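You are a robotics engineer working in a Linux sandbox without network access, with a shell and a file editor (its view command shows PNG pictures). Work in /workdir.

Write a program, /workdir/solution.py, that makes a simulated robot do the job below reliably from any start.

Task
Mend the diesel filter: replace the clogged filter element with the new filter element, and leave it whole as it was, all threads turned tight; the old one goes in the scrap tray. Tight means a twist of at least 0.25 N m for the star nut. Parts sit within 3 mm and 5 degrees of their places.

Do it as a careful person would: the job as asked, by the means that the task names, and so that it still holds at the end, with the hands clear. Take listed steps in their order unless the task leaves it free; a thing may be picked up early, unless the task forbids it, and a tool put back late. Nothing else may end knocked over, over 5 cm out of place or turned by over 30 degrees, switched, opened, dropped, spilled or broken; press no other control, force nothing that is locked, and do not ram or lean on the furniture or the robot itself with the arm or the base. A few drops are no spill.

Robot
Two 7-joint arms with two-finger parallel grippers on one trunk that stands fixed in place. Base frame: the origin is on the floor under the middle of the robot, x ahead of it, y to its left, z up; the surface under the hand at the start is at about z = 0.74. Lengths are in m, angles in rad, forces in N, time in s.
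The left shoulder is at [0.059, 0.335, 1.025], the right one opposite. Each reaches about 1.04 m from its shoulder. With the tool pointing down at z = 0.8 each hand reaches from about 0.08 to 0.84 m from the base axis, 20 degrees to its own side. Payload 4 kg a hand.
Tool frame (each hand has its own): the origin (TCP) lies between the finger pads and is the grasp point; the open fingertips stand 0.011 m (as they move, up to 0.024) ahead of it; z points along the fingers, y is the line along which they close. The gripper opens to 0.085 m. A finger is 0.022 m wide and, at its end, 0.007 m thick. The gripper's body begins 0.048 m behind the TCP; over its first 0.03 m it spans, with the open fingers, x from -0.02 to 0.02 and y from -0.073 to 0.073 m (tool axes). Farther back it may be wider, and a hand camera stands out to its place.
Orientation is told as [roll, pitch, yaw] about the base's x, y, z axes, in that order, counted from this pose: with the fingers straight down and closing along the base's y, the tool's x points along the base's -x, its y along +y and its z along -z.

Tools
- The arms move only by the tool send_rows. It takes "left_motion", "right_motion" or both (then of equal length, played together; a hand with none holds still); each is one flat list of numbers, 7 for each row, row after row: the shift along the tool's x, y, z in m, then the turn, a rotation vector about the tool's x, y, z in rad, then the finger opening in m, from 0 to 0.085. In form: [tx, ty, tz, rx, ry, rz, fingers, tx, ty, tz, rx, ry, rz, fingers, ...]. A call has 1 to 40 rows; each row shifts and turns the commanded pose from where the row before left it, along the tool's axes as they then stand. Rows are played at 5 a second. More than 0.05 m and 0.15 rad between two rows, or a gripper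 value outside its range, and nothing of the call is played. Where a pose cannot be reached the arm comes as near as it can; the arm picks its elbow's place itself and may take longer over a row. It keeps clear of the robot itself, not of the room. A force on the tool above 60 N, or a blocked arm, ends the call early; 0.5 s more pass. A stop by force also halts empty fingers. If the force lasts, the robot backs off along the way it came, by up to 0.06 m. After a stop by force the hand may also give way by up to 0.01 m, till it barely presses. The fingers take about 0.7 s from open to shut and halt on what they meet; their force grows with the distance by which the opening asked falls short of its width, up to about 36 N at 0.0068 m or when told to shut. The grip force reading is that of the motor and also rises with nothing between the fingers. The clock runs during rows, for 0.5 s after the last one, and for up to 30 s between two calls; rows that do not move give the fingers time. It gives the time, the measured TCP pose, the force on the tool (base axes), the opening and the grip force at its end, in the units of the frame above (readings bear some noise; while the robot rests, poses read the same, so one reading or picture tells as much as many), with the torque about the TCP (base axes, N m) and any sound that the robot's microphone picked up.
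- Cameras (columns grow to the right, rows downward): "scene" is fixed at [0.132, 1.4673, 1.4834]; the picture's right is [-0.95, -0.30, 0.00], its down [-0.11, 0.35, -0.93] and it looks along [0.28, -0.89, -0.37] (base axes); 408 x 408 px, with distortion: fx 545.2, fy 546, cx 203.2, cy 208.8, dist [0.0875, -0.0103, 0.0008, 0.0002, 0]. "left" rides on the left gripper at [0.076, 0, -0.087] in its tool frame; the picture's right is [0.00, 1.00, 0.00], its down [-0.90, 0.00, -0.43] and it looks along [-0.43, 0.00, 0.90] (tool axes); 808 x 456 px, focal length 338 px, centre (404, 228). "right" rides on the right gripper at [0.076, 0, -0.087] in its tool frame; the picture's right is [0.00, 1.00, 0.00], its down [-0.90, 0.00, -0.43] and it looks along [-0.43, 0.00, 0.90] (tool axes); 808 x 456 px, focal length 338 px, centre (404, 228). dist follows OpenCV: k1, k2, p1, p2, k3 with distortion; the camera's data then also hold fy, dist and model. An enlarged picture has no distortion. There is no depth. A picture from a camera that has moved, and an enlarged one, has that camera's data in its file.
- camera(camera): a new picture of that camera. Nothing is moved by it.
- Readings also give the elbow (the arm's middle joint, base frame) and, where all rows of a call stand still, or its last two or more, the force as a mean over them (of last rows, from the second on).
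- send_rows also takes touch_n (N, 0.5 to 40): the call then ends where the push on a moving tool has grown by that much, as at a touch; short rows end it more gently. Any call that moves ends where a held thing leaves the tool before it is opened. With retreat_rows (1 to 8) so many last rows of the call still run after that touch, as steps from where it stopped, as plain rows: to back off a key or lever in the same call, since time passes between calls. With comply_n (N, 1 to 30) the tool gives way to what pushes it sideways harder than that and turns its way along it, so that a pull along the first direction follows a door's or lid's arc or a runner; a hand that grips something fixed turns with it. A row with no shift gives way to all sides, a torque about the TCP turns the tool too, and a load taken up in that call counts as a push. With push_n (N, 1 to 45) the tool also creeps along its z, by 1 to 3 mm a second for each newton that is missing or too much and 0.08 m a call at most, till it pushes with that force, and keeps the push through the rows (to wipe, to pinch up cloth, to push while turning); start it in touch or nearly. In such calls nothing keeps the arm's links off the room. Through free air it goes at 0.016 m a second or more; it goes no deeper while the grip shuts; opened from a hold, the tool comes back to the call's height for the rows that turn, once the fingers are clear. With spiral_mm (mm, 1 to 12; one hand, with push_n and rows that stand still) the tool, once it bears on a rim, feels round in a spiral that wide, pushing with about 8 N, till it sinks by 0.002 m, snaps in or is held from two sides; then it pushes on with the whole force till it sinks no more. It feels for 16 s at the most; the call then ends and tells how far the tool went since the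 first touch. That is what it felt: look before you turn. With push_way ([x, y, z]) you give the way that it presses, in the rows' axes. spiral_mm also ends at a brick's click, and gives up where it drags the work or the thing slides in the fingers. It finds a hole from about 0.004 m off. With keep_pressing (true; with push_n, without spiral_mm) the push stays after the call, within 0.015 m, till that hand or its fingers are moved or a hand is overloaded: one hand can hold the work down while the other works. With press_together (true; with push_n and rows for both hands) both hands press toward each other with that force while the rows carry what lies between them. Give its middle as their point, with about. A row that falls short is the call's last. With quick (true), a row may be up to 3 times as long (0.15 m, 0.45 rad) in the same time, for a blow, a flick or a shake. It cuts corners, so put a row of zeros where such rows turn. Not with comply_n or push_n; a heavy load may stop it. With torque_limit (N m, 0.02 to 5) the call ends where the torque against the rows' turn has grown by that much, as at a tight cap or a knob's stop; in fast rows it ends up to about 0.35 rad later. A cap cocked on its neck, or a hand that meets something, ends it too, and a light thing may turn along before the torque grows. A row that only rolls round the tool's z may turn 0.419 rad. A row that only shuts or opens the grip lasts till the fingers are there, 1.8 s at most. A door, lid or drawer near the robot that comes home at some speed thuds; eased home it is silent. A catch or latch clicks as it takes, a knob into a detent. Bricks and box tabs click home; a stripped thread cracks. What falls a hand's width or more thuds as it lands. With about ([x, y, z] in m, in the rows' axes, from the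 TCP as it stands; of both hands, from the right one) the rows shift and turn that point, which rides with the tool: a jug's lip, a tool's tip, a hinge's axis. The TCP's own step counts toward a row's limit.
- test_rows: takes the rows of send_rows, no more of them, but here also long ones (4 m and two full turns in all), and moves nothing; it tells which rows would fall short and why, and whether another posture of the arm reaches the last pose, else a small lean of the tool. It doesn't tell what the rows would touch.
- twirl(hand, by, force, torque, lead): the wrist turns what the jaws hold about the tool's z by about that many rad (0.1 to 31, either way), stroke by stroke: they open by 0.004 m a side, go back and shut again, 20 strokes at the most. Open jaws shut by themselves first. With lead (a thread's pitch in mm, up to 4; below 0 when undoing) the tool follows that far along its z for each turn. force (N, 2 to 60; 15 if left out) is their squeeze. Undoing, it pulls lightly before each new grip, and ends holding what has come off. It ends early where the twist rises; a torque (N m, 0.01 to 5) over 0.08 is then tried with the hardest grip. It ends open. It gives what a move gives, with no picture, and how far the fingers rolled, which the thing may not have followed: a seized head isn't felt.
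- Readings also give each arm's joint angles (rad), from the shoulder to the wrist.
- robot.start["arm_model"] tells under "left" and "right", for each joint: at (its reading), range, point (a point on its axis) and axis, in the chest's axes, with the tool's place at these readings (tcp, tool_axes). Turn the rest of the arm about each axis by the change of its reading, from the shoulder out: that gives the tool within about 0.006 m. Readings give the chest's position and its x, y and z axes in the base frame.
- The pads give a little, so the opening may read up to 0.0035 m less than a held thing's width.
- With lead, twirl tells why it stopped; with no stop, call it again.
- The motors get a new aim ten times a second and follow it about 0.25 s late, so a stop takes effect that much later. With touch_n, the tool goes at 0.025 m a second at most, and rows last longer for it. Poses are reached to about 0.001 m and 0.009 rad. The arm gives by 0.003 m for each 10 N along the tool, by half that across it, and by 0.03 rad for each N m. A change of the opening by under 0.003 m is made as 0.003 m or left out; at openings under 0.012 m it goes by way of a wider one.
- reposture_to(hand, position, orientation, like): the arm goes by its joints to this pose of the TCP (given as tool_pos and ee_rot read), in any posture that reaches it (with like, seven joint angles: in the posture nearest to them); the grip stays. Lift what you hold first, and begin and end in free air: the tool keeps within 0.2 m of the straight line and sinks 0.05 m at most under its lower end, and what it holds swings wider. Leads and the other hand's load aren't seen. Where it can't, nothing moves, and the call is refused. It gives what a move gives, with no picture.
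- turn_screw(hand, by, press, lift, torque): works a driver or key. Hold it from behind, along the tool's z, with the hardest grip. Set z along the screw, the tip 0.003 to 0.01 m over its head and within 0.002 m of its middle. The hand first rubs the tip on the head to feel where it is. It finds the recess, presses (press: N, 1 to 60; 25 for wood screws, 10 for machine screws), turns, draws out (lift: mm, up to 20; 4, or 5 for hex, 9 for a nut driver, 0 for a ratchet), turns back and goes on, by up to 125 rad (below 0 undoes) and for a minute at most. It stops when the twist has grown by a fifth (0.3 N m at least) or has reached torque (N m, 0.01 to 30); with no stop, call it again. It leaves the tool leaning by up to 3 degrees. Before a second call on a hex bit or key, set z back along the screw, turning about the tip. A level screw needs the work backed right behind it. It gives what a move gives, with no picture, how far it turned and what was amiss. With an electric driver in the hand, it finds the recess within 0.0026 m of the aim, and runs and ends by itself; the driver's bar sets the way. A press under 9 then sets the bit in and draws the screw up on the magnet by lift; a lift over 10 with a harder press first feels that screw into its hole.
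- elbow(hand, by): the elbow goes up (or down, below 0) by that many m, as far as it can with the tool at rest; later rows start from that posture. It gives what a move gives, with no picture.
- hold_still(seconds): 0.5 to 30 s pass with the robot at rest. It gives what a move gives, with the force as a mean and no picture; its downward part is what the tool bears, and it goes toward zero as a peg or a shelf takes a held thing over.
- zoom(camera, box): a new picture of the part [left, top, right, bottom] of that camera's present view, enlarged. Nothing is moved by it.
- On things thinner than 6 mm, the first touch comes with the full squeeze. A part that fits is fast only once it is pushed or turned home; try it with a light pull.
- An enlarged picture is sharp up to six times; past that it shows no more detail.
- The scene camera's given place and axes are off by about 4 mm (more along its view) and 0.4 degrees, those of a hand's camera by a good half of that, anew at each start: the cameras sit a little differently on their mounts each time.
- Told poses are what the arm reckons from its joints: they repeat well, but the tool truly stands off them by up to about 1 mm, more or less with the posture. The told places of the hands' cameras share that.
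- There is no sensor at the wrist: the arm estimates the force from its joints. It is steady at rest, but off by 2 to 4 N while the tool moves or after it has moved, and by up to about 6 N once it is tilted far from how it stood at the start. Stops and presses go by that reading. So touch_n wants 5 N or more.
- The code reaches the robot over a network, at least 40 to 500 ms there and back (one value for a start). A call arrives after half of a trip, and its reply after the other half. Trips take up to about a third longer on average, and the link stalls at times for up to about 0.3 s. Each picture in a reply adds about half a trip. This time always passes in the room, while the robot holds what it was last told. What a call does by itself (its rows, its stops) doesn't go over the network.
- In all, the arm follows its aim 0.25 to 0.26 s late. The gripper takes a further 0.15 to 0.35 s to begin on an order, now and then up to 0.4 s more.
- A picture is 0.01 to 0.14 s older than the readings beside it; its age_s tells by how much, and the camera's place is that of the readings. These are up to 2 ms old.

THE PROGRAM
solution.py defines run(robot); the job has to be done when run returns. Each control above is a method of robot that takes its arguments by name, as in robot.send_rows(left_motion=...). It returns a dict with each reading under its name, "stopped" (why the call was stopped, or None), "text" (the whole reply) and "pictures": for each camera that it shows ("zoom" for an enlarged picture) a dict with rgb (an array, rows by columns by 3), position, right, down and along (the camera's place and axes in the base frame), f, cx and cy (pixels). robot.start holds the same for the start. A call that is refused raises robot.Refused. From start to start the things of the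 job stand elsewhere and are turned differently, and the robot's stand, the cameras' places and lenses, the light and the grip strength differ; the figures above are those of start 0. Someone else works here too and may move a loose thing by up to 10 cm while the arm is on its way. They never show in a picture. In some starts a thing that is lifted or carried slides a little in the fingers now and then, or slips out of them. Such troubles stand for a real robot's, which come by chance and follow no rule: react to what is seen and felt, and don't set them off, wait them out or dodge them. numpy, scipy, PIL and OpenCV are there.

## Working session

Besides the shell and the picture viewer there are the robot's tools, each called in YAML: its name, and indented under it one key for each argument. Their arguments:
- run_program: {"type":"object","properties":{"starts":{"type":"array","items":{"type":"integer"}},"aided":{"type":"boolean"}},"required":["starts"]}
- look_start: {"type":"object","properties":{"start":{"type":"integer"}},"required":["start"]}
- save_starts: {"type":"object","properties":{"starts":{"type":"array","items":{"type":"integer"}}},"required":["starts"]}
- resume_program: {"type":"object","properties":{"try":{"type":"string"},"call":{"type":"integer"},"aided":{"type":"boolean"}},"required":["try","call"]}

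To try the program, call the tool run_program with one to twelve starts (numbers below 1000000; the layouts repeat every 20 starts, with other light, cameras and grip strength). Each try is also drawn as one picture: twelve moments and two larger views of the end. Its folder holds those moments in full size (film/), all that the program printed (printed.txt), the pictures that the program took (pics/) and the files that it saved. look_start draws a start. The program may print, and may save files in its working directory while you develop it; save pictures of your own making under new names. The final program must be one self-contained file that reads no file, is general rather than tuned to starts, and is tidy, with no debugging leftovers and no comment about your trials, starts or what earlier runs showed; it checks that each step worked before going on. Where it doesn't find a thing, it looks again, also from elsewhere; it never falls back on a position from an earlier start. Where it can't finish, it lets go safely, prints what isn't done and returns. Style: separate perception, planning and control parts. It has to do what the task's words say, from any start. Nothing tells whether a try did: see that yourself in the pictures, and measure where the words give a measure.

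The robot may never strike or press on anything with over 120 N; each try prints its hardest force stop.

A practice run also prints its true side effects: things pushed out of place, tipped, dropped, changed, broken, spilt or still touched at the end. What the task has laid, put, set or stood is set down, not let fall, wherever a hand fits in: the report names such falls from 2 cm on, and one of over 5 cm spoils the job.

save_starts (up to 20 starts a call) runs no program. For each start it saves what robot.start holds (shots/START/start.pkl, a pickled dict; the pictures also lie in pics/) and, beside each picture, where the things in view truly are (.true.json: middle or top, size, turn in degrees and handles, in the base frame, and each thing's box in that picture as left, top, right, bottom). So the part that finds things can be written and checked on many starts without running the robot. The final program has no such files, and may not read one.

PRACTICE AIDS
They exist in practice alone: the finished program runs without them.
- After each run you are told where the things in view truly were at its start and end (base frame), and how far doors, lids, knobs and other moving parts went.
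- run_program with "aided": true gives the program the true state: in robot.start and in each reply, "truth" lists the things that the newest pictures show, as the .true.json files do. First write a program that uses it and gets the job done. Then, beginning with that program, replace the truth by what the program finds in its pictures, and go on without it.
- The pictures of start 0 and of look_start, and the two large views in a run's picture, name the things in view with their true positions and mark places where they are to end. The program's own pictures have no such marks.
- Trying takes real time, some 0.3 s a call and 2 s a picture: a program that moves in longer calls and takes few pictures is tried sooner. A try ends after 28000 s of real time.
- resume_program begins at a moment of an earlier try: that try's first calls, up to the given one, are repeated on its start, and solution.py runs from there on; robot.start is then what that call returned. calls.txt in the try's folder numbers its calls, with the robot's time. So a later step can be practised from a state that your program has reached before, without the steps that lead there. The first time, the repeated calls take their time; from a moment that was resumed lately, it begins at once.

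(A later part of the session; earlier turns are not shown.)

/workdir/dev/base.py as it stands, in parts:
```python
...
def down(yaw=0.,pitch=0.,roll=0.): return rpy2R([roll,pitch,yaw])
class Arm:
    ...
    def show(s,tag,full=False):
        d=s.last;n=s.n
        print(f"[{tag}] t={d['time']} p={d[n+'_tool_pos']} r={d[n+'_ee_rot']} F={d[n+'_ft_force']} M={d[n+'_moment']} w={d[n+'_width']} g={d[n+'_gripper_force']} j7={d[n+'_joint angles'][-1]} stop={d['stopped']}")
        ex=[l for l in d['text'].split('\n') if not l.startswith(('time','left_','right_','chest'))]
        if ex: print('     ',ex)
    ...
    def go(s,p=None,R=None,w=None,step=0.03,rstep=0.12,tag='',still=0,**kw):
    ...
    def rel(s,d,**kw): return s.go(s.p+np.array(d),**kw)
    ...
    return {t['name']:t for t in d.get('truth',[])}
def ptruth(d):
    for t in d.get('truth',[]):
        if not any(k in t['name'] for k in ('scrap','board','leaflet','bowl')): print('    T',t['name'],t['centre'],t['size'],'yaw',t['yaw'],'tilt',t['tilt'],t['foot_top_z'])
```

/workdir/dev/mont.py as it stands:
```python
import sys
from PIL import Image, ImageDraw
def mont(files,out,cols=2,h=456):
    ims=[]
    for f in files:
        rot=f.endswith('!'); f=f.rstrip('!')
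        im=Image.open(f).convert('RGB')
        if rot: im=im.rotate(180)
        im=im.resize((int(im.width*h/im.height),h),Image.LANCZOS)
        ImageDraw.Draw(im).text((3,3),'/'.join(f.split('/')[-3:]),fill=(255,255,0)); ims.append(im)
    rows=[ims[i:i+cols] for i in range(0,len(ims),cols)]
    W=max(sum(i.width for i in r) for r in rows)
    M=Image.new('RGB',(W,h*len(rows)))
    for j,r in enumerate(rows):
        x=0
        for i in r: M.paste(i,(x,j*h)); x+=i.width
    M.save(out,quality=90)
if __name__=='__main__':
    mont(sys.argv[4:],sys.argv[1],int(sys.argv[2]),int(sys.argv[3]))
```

run_program:
  starts: [5]
  aided: true

```text
start 5: the program ran to its end; ended at 227 s after 16 calls; force stops 0; side effects: filter knob is still touched; picture: runs/004_start5/film.png
truly, at the start (base frame, m): new filter element middle [0.449, 0.24, 0.792], turned -158.0 degrees; filter dome middle [0.535, 0.02, 0.863], turned -90.0 degrees; star nut middle [0.535, 0.02, 0.918], turned -90.0 degrees; filter scrap top [0.535, -0.245, 0.756], turned -90.0 degrees; diesel filter bowl middle [0.535, 0.02, 0.834], turned -90.0 degrees
truly, at the end (base frame, m): new filter element middle [0.449, 0.24, 0.792], turned -158.0 degrees; filter dome middle [0.535, 0.02, 0.863], turned -90.0 degrees; star nut middle [0.535, 0.02, 0.961], turned 59.0 degrees; filter scrap top [0.535, -0.245, 0.756], turned -90.0 degrees; diesel filter bowl middle [0.535, 0.02, 0.834], turned -90.0 degrees; filter job board middle [0.605, 0.02, 0.746], turned -90.0 degrees; scrap tray middle [0.535, -0.245, 0.767], turned -90.0 degrees; diesel filter leaflet middle [0.879, 0.026, 0.873], turned -90.0 degrees
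0 tilt 0 [0.821, 0.906]
    T star nut [0.536, 0.021, 0.921] [0.04, 0.042, 0.025] yaw 39.0 tilt 0 [0.909, 0.934]
    T new filter element [0.449, 0.24, 0.792] [0.056, 0.056, 0.08] yaw -158.0 tilt 0 [0.752, 0.832]
    T filter dome [0.535, 0.02, 0.863] [0.082, 0.082, 0.085] yaw -90.0 tilt 0 [0.821, 0.906]
    T star nut [0.536, 0.021, 0.921] [0.04, 0.042, 0.025] yaw 39.0 tilt 0 [0.909, 0.934]
[twirl] t=151.4 p=[0.5354, 0.0206, 0.9433] r=[0.019, 0.002, -0.532] F=[-0.9, 0.7, -0.8] M=[-0.2, -0.06, 0.15] w=0.0585 g=0.0 j7=-2.899 stop=None
      ['fingers rolled: -12.915', 'strokes: 5']
    T new filter element [0.449, 0.24, 0.792] [0.056, 0.056, 0.08] yaw -158.0 tilt 0 [0.752, 0.832]
    T filter dome [0.535, 0.02, 0.863] [0.082, 0.082, 0.085] yaw -90.0 tilt 0 [0.821, 0.906]
    T star nut [0.535, 0.021, 0.924] [0.04, 0.042, 0.025] yaw 59.0 tilt 0 [0.911, 0.936]
    T new filter element [0.449, 0.24, 0.792] [0.056, 0.056, 0.08] yaw -158.0 tilt 0 [0.752, 0.832]
    T filter dome [0.535, 0.02, 0.863] [0.082, 0.082, 0.085] yaw -90.0 tilt 0 [0.821, 0.906]
    T star nut [0.535, 0.021, 0.924] [0.04, 0.042, 0.025] yaw 59.0 tilt 0 [0.911, 0.936]
[twirl] t=224.4 p=[0.5348, 0.0206, 0.9516] r=[0.01, 0.007, -0.531] F=[-0.2, 1.2, -1.8] M=[-0.12, 0.04, 0.15] w=0.04 g=35.7 j7=-2.915 stop=it has come off its thread and is still held
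      ['fingers rolled: -12.566', 'strokes: 5', 'stopped: it has come off its thread and is still held']
    T new filter element [0.449, 0.24, 0.792] [0.056, 0.056, 0.08] yaw -158.0 tilt 0 [0.752, 0.832]
    T filter dome [0.535, 0.02, 0.863] [0.082, 0.082, 0.085] yaw -90.0 tilt 0 [0.821, 0.906]
    T star nut [0.535, 0.021, 0.931] [0.04, 0.042, 0.025] yaw 59.0 tilt 2 [0.918, 0.945]
    T new filter element [0.449, 0.24, 0.792] [0.056, 0.056, 0.08] yaw -158.0 tilt 0 [0.752, 0.832]
    T filter dome [0.535, 0.02, 0.863] [0.082, 0.082, 0.085] yaw -90.0 tilt 0 [0.821, 0.906]
    T star nut [0.535, 0.021, 0.931] [0.04, 0.042, 0.025] yaw 59.0 tilt 2 [0.918, 0.944]
[lift] t=226.7 p=[0.535, 0.0205, 0.9818] r=[0.012, 0.007, -0.531] F=[-0.2, 1.6, -1.3] M=[-0.36, 0.11, 0.16] w=0.04 g=35.8 j7=-2.93 stop=None
      ["left joints allow a turn about the tool's z of: [6.283, -0.175]"]
    T new filter element [0.449, 0.24, 0.792] [0.056, 0.056, 0.08] yaw -158.0 tilt 0 [0.752, 0.832]
    T filter dome [0.535, 0.02, 0.863] [0.082, 0.082, 0.085] yaw -90.0 tilt 0 [0.821, 0.906]
    T star nut [0.535, 0.02, 0.961] [0.04, 0.042, 0.025] yaw 60.0 tilt 2 [0.948, 0.975]
```

```bash
cd /workdir; R=$(ls -d runs/* | tail -1); grep -v 'T new' $R/printed.txt; ls $R/pics/*.png
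```

```text
[away] t=2.2 p=[0.3992, -0.3004, 1.1001] r=[0.002, 0.003, -0.504] F=[-0.9, -0.4, 0.0] M=[-0.06, -0.19, -0.01] w=0.0851 g=0.2 j7=2.569 stop=None
      ["right joints allow a turn about the tool's z of: [5.585, -0.524]"]
[above] t=5.0 p=[0.5361, 0.0186, 0.9703] r=[0.002, 0.0, 0.001] F=[0.2, 0.8, 2.0] M=[-0.17, 0.06, 0.27] w=0.0605 g=0.1 j7=2.414 stop=None
      ["left joints allow a turn about the tool's z of: [0.873, -6.109]"]
[at] t=6.5 p=[0.5355, 0.0194, 0.9357] r=[0.0, 0.0, 0.0] F=[-1.0, -0.6, 1.9] M=[0.01, -0.16, 0.23] w=0.0605 g=0.0 j7=2.402 stop=None
      ["left joints allow a turn about the tool's z of: [1.047, -6.283]"]
[shut] t=8.8 p=[0.5355, 0.0198, 0.9369] r=[0.0, 0.0, 0.0] F=[-1.1, -1.2, 0.8] M=[0.14, -0.3, 0.0] w=0.0395 g=35.8 j7=2.402 stop=None
      ["left joints allow a turn about the tool's z of: [1.047, -6.283]"]
[twirl] t=76.6 p=[0.5361, 0.0203, 0.9403] r=[-0.004, -0.007, -0.89] F=[-1.9, 0.0, -0.1] M=[0.01, -0.2, 0.03] w=0.0585 g=0.0 j7=-2.519 stop=None
      ['fingers rolled: -14.835', 'strokes: 5']
    T filter dome [0.535, 0.02, 0.863] [0.082, 0.082, 0.085] yaw -90.0 tilt 0 [0.821, 0.906]
    T star nut [0.536, 0.021, 0.921] [0.04, 0.042, 0.025] yaw 39.0 tilt 0 [0.909, 0.934]
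    T filter dome [0.535, 0.02, 0.863] [0.082, 0.082, 0.085] yaw -90.0 tilt 0 [0.821, 0.906]
    T star nut [0.536, 0.021, 0.921] [0.04, 0.042, 0.025] yaw 39.0 tilt 0 [0.909, 0.934]
[twirl] t=151.4 p=[0.5354, 0.0206, 0.9433] r=[0.019, 0.002, -0.532] F=[-0.9, 0.7, -0.8] M=[-0.2, -0.06, 0.15] w=0.0585 g=0.0 j7=-2.899 stop=None
      ['fingers rolled: -12.915', 'strokes: 5']
    T filter dome [0.535, 0.02, 0.863] [0.082, 0.082, 0.085] yaw -90.0 tilt 0 [0.821, 0.906]
    T star nut [0.535, 0.021, 0.924] [0.04, 0.042, 0.025] yaw 59.0 tilt 0 [0.911, 0.936]
    T filter dome [0.535, 0.02, 0.863] [0.082, 0.082, 0.085] yaw -90.0 tilt 0 [0.821, 0.906]
    T star nut [0.535, 0.021, 0.924] [0.04, 0.042, 0.025] yaw 59.0 tilt 0 [0.911, 0.936]
[twirl] t=224.4 p=[0.5348, 0.0206, 0.9516] r=[0.01, 0.007, -0.531] F=[-0.2, 1.2, -1.8] M=[-0.12, 0.04, 0.15] w=0.04 g=35.7 j7=-2.915 stop=it has come off its thread and is still held
      ['fingers rolled: -12.566', 'strokes: 5', 'stopped: it has come off its thread and is still held']
    T filter dome [0.535, 0.02, 0.863] [0.082, 0.082, 0.085] yaw -90.0 tilt 0 [0.821, 0.906]
    T star nut [0.535, 0.021, 0.931] [0.04, 0.042, 0.025] yaw 59.0 tilt 2 [0.918, 0.945]
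    T filter dome [0.535, 0.02, 0.863] [0.082, 0.082, 0.085] yaw -90.0 tilt 0 [0.821, 0.906]
    T star nut [0.535, 0.021, 0.931] [0.04, 0.042, 0.025] yaw 59.0 tilt 2 [0.918, 0.944]
[lift] t=226.7 p=[0.535, 0.0205, 0.9818] r=[0.012, 0.007, -0.531] F=[-0.2, 1.6, -1.3] M=[-0.36, 0.11, 0.16] w=0.04 g=35.8 j7=-2.93 stop=None
      ["left joints allow a turn about the tool's z of: [6.283, -0.175]"]
    T filter dome [0.535, 0.02, 0.863] [0.082, 0.082, 0.085] yaw -90.0 tilt 0 [0.821, 0.906]
    T star nut [0.535, 0.02, 0.961] [0.04, 0.042, 0.025] yaw 60.0 tilt 2 [0.948, 0.975]
runs/004_start5/pics/000_left.png
runs/004_start5/pics/000_right.png
runs/004_start5/pics/000_scene.png
runs/004_start5/pics/005_zoom.png
runs/004_start5/pics/007_zoom.png
runs/004_start5/pics/008_left.png
runs/004_start5/pics/011_zoom.png
runs/004_start5/pics/014_zoom.png
runs/004_start5/pics/017_zoom.png
runs/004_start5/pics/019_zoom.png
runs/004_start5/pics/020_left.png
```

```bash
cd /workdir
cat > dev/e3.py <<'E'
def run(robot):
    L=Arm(robot,'left'); Rr=Arm(robot,'right')
    c=np.array([0.535,0.02,0.])
    L.go(c+[0,0,0.99],down(np.pi),tag='turn')
    L.go(c+[0.14,0.12,0.99],down(np.pi/2),tag='turn')
    L.go(c+[0.14,0.12,0.80],tag='down')
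    d=L.go(c+[0.14,0.12,0.775],tag='touch',step=0.002,touch_n=6); ptruth(d)
    L.go(w=0.06,tag='open',still=2)
    L.go(c+[0.14,0.12,0.97],tag='up')
    L.go(c+[0,0,0.97],down(0.3),w=0.085,tag='above')
    d=robot.camera(camera='left'); ptruth(d)
    robot.zoom(camera='left',box=[304,120,504,320])
    robot.zoom(camera='scene',box=[170,170,260,260])
    L.go(c+[0,0,0.912],w=0.06,tag='at',step=0.01,touch_n=8)
    L.go(w=0.0,tag='shut',still=3)
    robot.zoom(camera='scene',box=[170,170,260,260])
    L.rel([0,0,0.03],step=0.005,tag='lift',touch_n=10)
    d=L.rel([0,0,0.09],step=0.01,tag='lift',touch_n=10)
    d=robot.zoom(camera='scene',box=[120,90,320,290]); ptruth(d)
    robot.zoom(camera='scene',box=[180,190,250,260])
    robot.camera(camera='left')
    L.go(c+[0.13,0.25,1.03],down(np.pi/2),tag='turn')
    L.go(c+[0.13,0.25,0.86],tag='down')
    d=L.go(c+[0.13,0.25,0.83],tag='touch',step=0.002,touch_n=6); ptruth(d)
    L.go(w=0.06,tag='open',still=2)
    L.go(c+[0.13,0.25,0.97],tag='up')
    L.go(c+[0,0,0.95],down(0.3),w=0.085,tag='above')
    d=robot.camera(camera='left'); ptruth(d)
    robot.zoom(camera='left',box=[304,120,504,270])
    L.go(c+[0.05,0.0,0.95],down(0.3,-0.7),w=0.085,tag='tilted')
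    d=robot.camera(camera='left'); ptruth(d)
    L.go(c+[0,0,0.96],down(0.3),w=0.085,tag='above')
E
cat dev/base.py dev/e3.py > solution.py
```

```text
(no output)
```

resume_program:
  try: "004_start5"
  call: 14
  aided: true

```text
start 5: the program ran to its end; ended at 279 s after 29 calls; force stops 0; side effects: none; picture: runs/005_start5/film.png
truly, at the start (base frame, m): new filter element middle [0.449, 0.24, 0.792], turned -158.0 degrees; filter dome middle [0.535, 0.02, 0.863], turned -90.0 degrees; star nut middle [0.535, 0.02, 0.918], turned -90.0 degrees; filter scrap top [0.535, -0.245, 0.756], turned -90.0 degrees; diesel filter bowl middle [0.535, 0.02, 0.834], turned -90.0 degrees
truly, at the end (base frame, m): new filter element middle [0.449, 0.24, 0.792], turned -158.0 degrees; pressure plate middle [0.535, 0.02, 0.864], turned -90.0 degrees; filter spring middle [0.535, 0.02, 0.875], turned -90.0 degrees; filter dome middle [0.665, 0.269, 0.794], turned -15.0 degrees; star nut middle [0.674, 0.14, 0.764], turned 180.0 degrees; clogged filter element middle [0.535, 0.02, 0.818], turned -90.0 degrees; filter scrap top [0.535, -0.245, 0.756], turned -90.0 degrees; diesel filter bowl middle [0.535, 0.02, 0.834], turned -90.0 degrees; filter job board middle [0.605, 0.02, 0.746], turned -90.0 degrees; scrap tray middle [0.535, -0.245, 0.767], turned -90.0 degrees; diesel filter leaflet middle [0.879, 0.026, 0.873], turned -90.0 degrees
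0.665, 0.269, 0.794] [0.082, 0.082, 0.085] yaw -15.0 tilt 0 [0.752, 0.837]
    T star nut [0.674, 0.14, 0.764] [0.04, 0.042, 0.025] yaw 180.0 tilt 0 [0.752, 0.777]
    T clogged filter element [0.535, 0.02, 0.818] [0.056, 0.056, 0.08] yaw -90.0 tilt 0 [0.778, 0.858]
[open] t=269.8 p=[0.6654, 0.2704, 0.8511] r=[-0.002, 0.002, 1.567] F=[0.1, -0.3, -0.4] M=[-0.03, 0.02, 0.19] w=0.0605 g=0.0 j7=1.332 stop=None
      ["left joints allow a turn about the tool's z of: [2.094, -5.061]"]
[up] t=271.3 p=[0.6653, 0.2706, 0.9703] r=[-0.004, 0.002, 1.566] F=[-0.4, 0.7, -0.8] M=[-0.28, -0.06, 0.15] w=0.0605 g=0.0 j7=1.365 stop=None
      ["left joints allow a turn about the tool's z of: [1.92, -4.887]"]
[above] t=274.2 p=[0.5367, 0.0203, 0.9518] r=[0.002, 0.002, 0.305] F=[0.8, 0.8, -0.7] M=[-0.23, 0.05, 0.21] w=0.0851 g=0.0 j7=1.993 stop=None
      ["left joints allow a turn about the tool's z of: [1.222, -5.76]"]
    T new filter element [0.449, 0.24, 0.792] [0.056, 0.056, 0.08] yaw -158.0 tilt 0 [0.752, 0.832]
    T pressure plate [0.535, 0.02, 0.864] [0.048, 0.048, 0.013] yaw -90.0 tilt 0 [0.858, 0.871]
    T filter spring [0.535, 0.02, 0.875] [0.023, 0.023, 0.026] yaw -90.0 tilt 0 [0.862, 0.888]
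    T filter dome [0.665, 0.269, 0.794] [0.082, 0.082, 0.085] yaw -15.0 tilt 0 [0.752, 0.837]
    T star nut [0.674, 0.14, 0.764] [0.04, 0.042, 0.025] yaw 180.0 tilt 0 [0.752, 0.777]
    T clogged filter element [0.535, 0.02, 0.818] [0.056, 0.056, 0.08] yaw -90.0 tilt 0 [0.778, 0.858]
[tilted] t=276.7 p=[0.5863, 0.0201, 0.9516] r=[-0.005, -0.695, 0.309] F=[-1.8, 1.4, 0.3] M=[-0.34, -0.2, -0.02] w=0.0851 g=0.1 j7=1.347 stop=None
      ["left joints allow a turn about the tool's z of: [1.745, -5.934]"]
    T new filter element [0.449, 0.24, 0.792] [0.056, 0.056, 0.08] yaw -158.0 tilt 0 [0.752, 0.832]
    T pressure plate [0.535, 0.02, 0.864] [0.048, 0.048, 0.013] yaw -90.0 tilt 0 [0.858, 0.871]
    T filter spring [0.535, 0.02, 0.875] [0.023, 0.023, 0.026] yaw -90.0 tilt 0 [0.862, 0.888]
    T filter dome [0.665, 0.269, 0.794] [0.082, 0.082, 0.085] yaw -15.0 tilt 0 [0.752, 0.837]
    T star nut [0.674, 0.14, 0.764] [0.04, 0.042, 0.025] yaw 180.0 tilt 0 [0.752, 0.777]
    T clogged filter element [0.535, 0.02, 0.818] [0.056, 0.056, 0.08] yaw -90.0 tilt 0 [0.778, 0.858]
[above] t=278.8 p=[0.5362, 0.0199, 0.9616] r=[-0.003, 0.0, 0.299] F=[2.6, 1.6, 0.4] M=[-0.23, 0.6, 0.25] w=0.0851 g=0.0 j7=2.011 stop=None
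      ["left joints allow a turn about the tool's z of: [1.222, -5.76]"]
```

```bash
cd /workdir; R=$(ls -d runs/* | tail -1); grep -v 'T new\|joints allow' $R/printed.txt; ls $R/pics/*.png
```

```text
[turn] t=231.9 p=[0.5347, 0.0207, 0.9906] r=[0.003, -0.002, -3.14] F=[-1.2, 2.0, -1.3] M=[-0.29, -0.07, 0.14] w=0.04 g=36.5 j7=-0.567 stop=None
[turn] t=235.6 p=[0.6744, 0.14, 0.9899] r=[0.002, -0.002, 1.572] F=[-1.3, 1.6, -1.2] M=[-0.31, -0.12, 0.1] w=0.04 g=36.5 j7=1.187 stop=None
[down] t=237.7 p=[0.6747, 0.1404, 0.8007] r=[-0.002, -0.002, 1.573] F=[-1.1, 0.4, 0.8] M=[-0.07, -0.22, 0.07] w=0.04 g=36.0 j7=1.134 stop=None
[touch] t=240.5 p=[0.6743, 0.1399, 0.7851] r=[0.0, -0.002, 1.573] F=[-0.3, 1.5, 2.4] M=[-0.28, 0.03, 0.27] w=0.04 g=35.5 j7=1.131 stop=stopped in row 11 (left hand): the force on the tool changed by as much as was asked; the commanded pose now lies on the row's line, as far along as the tool got
    T filter dome [0.535, 0.02, 0.863] [0.082, 0.082, 0.085] yaw -90.0 tilt 0 [0.821, 0.906]
    T star nut [0.674, 0.14, 0.765] [0.04, 0.042, 0.025] yaw -180.0 tilt 2 [0.752, 0.778]
[open] t=242.2 p=[0.6743, 0.1399, 0.7851] r=[0.0, -0.002, 1.573] F=[-0.1, 1.3, 1.8] M=[-0.27, 0.03, 0.27] w=0.0605 g=0.1 j7=1.131 stop=None
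[up] t=244.3 p=[0.6749, 0.1412, 0.9691] r=[0.0, -0.002, 1.573] F=[0.5, 1.6, -1.6] M=[-0.26, 0.14, 0.18] w=0.0605 g=0.1 j7=1.18 stop=None
[above] t=247.2 p=[0.535, 0.0206, 0.97] r=[-0.005, 0.0, 0.295] F=[-1.8, 1.2, -0.2] M=[-0.17, -0.24, 0.04] w=0.0851 g=0.1 j7=2.019 stop=None
    T filter dome [0.535, 0.02, 0.863] [0.082, 0.082, 0.085] yaw -90.0 tilt 0 [0.821, 0.906]
    T star nut [0.674, 0.14, 0.764] [0.04, 0.042, 0.025] yaw 180.0 tilt 0 [0.752, 0.777]
[at] t=251.1 p=[0.5351, 0.0211, 0.9119] r=[-0.005, 0.002, 0.299] F=[0.1, 1.1, 3.3] M=[-0.13, 0.09, 0.14] w=0.0605 g=0.0 j7=1.988 stop=None
[shut] t=253.2 p=[0.5354, 0.0208, 0.9162] r=[-0.005, -0.004, 0.297] F=[-0.2, 1.2, 5.8] M=[-0.21, 0.08, 0.09] w=0.0308 g=35.8 j7=1.99 stop=None
[lift] t=255.6 p=[0.535, 0.0214, 0.9419] r=[-0.005, -0.002, 0.297] F=[0.0, 1.4, -4.2] M=[-0.28, -0.05, 0.18] w=0.0308 g=35.6 j7=2.002 stop=None
[lift] t=259.9 p=[0.5353, 0.0213, 1.0325] r=[-0.007, -0.004, 0.297] F=[-1.3, 0.4, -3.6] M=[-0.22, -0.1, 0.03] w=0.0308 g=35.8 j7=2.049 stop=None
    T pressure plate [0.535, 0.02, 0.864] [0.048, 0.048, 0.013] yaw -90.0 tilt 0 [0.858, 0.871]
    T filter spring [0.535, 0.02, 0.875] [0.023, 0.023, 0.026] yaw -90.0 tilt 0 [0.862, 0.888]
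    T filter dome [0.535, 0.021, 0.979] [0.082, 0.082, 0.085] yaw -89.0 tilt 0 [0.937, 1.022]
    T star nut [0.674, 0.14, 0.764] [0.04, 0.042, 0.025] yaw 180.0 tilt 0 [0.752, 0.777]
    T clogged filter element [0.535, 0.02, 0.818] [0.056, 0.056, 0.08] yaw -90.0 tilt 0 [0.778, 0.858]
[turn] t=263.9 p=[0.6655, 0.2717, 1.0285] r=[0.0, 0.002, 1.567] F=[-1.9, 0.8, -2.3] M=[-0.1, -0.29, 0.28] w=0.0308 g=35.4 j7=1.382 stop=None
[down] t=265.8 p=[0.6656, 0.2706, 0.8589] r=[-0.002, 0.002, 1.567] F=[-0.1, 0.5, -1.9] M=[-0.17, -0.06, 0.07] w=0.0308 g=35.1 j7=1.335 stop=None
[touch] t=268.1 p=[0.6649, 0.2698, 0.8511] r=[-0.002, 0.002, 1.567] F=[0.1, 0.9, 0.6] M=[-0.18, -0.02, 0.21] w=0.0308 g=35.5 j7=1.332 stop=stopped in row 8 (left hand): the force on the tool changed by as much as was asked; the commanded pose now lies on the row's line, as far along as the tool got
    T pressure plate [0.535, 0.02, 0.864] [0.048, 0.048, 0.013] yaw -90.0 tilt 0 [0.858, 0.871]
    T filter spring [0.535, 0.02, 0.875] [0.023, 0.023, 0.026] yaw -90.0 tilt 0 [0.862, 0.888]
    T filter dome [0.665, 0.269, 0.794] [0.082, 0.082, 0.085] yaw -15.0 tilt 0 [0.752, 0.837]
    T star nut [0.674, 0.14, 0.764] [0.04, 0.042, 0.025] yaw 180.0 tilt 0 [0.752, 0.777]
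    T clogged filter element [0.535, 0.02, 0.818] [0.056, 0.056, 0.08] yaw -90.0 tilt 0 [0.778, 0.858]
[open] t=269.8 p=[0.6654, 0.2704, 0.8511] r=[-0.002, 0.002, 1.567] F=[0.1, -0.3, -0.4] M=[-0.03, 0.02, 0.19] w=0.0605 g=0.0 j7=1.332 stop=None
[up] t=271.3 p=[0.6653, 0.2706, 0.9703] r=[-0.004, 0.002, 1.566] F=[-0.4, 0.7, -0.8] M=[-0.28, -0.06, 0.15] w=0.0605 g=0.0 j7=1.365 stop=None
[above] t=274.2 p=[0.5367, 0.0203, 0.9518] r=[0.002, 0.002, 0.305] F=[0.8, 0.8, -0.7] M=[-0.23, 0.05, 0.21] w=0.0851 g=0.0 j7=1.993 stop=None
    T pressure plate [0.535, 0.02, 0.864] [0.048, 0.048, 0.013] yaw -90.0 tilt 0 [0.858, 0.871]
    T filter spring [0.535, 0.02, 0.875] [0.023, 0.023, 0.026] yaw -90.0 tilt 0 [0.862, 0.888]
    T filter dome [0.665, 0.269, 0.794] [0.082, 0.082, 0.085] yaw -15.0 tilt 0 [0.752, 0.837]
    T star nut [0.674, 0.14, 0.764] [0.04, 0.042, 0.025] yaw 180.0 tilt 0 [0.752, 0.777]
    T clogged filter element [0.535, 0.02, 0.818] [0.056, 0.056, 0.08] yaw -90.0 tilt 0 [0.778, 0.858]
[tilted] t=276.7 p=[0.5863, 0.0201, 0.9516] r=[-0.005, -0.695, 0.309] F=[-1.8, 1.4, 0.3] M=[-0.34, -0.2, -0.02] w=0.0851 g=0.1 j7=1.347 stop=None
    T pressure plate [0.535, 0.02, 0.864] [0.048, 0.048, 0.013] yaw -90.0 tilt 0 [0.858, 0.871]
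    T filter spring [0.535, 0.02, 0.875] [0.023, 0.023, 0.026] yaw -90.0 tilt 0 [0.862, 0.888]
    T filter dome [0.665, 0.269, 0.794] [0.082, 0.082, 0.085] yaw -15.0 tilt 0 [0.752, 0.837]
    T star nut [0.674, 0.14, 0.764] [0.04, 0.042, 0.025] yaw 180.0 tilt 0 [0.752, 0.777]
    T clogged filter element [0.535, 0.02, 0.818] [0.056, 0.056, 0.08] yaw -90.0 tilt 0 [0.778, 0.858]
[above] t=278.8 p=[0.5362, 0.0199, 0.9616] r=[-0.003, 0.0, 0.299] F=[2.6, 1.6, 0.4] M=[-0.23, 0.6, 0.25] w=0.0851 g=0.0 j7=2.011 stop=None
runs/005_start5/pics/028_left.png
runs/005_start5/pics/029_zoom.png
runs/005_start5/pics/030_zoom.png
runs/005_start5/pics/034_zoom.png
runs/005_start5/pics/037_zoom.png
runs/005_start5/pics/038_zoom.png
runs/005_start5/pics/039_left.png
runs/005_start5/pics/047_left.png
runs/005_start5/pics/048_zoom.png
runs/005_start5/pics/050_left.png
```

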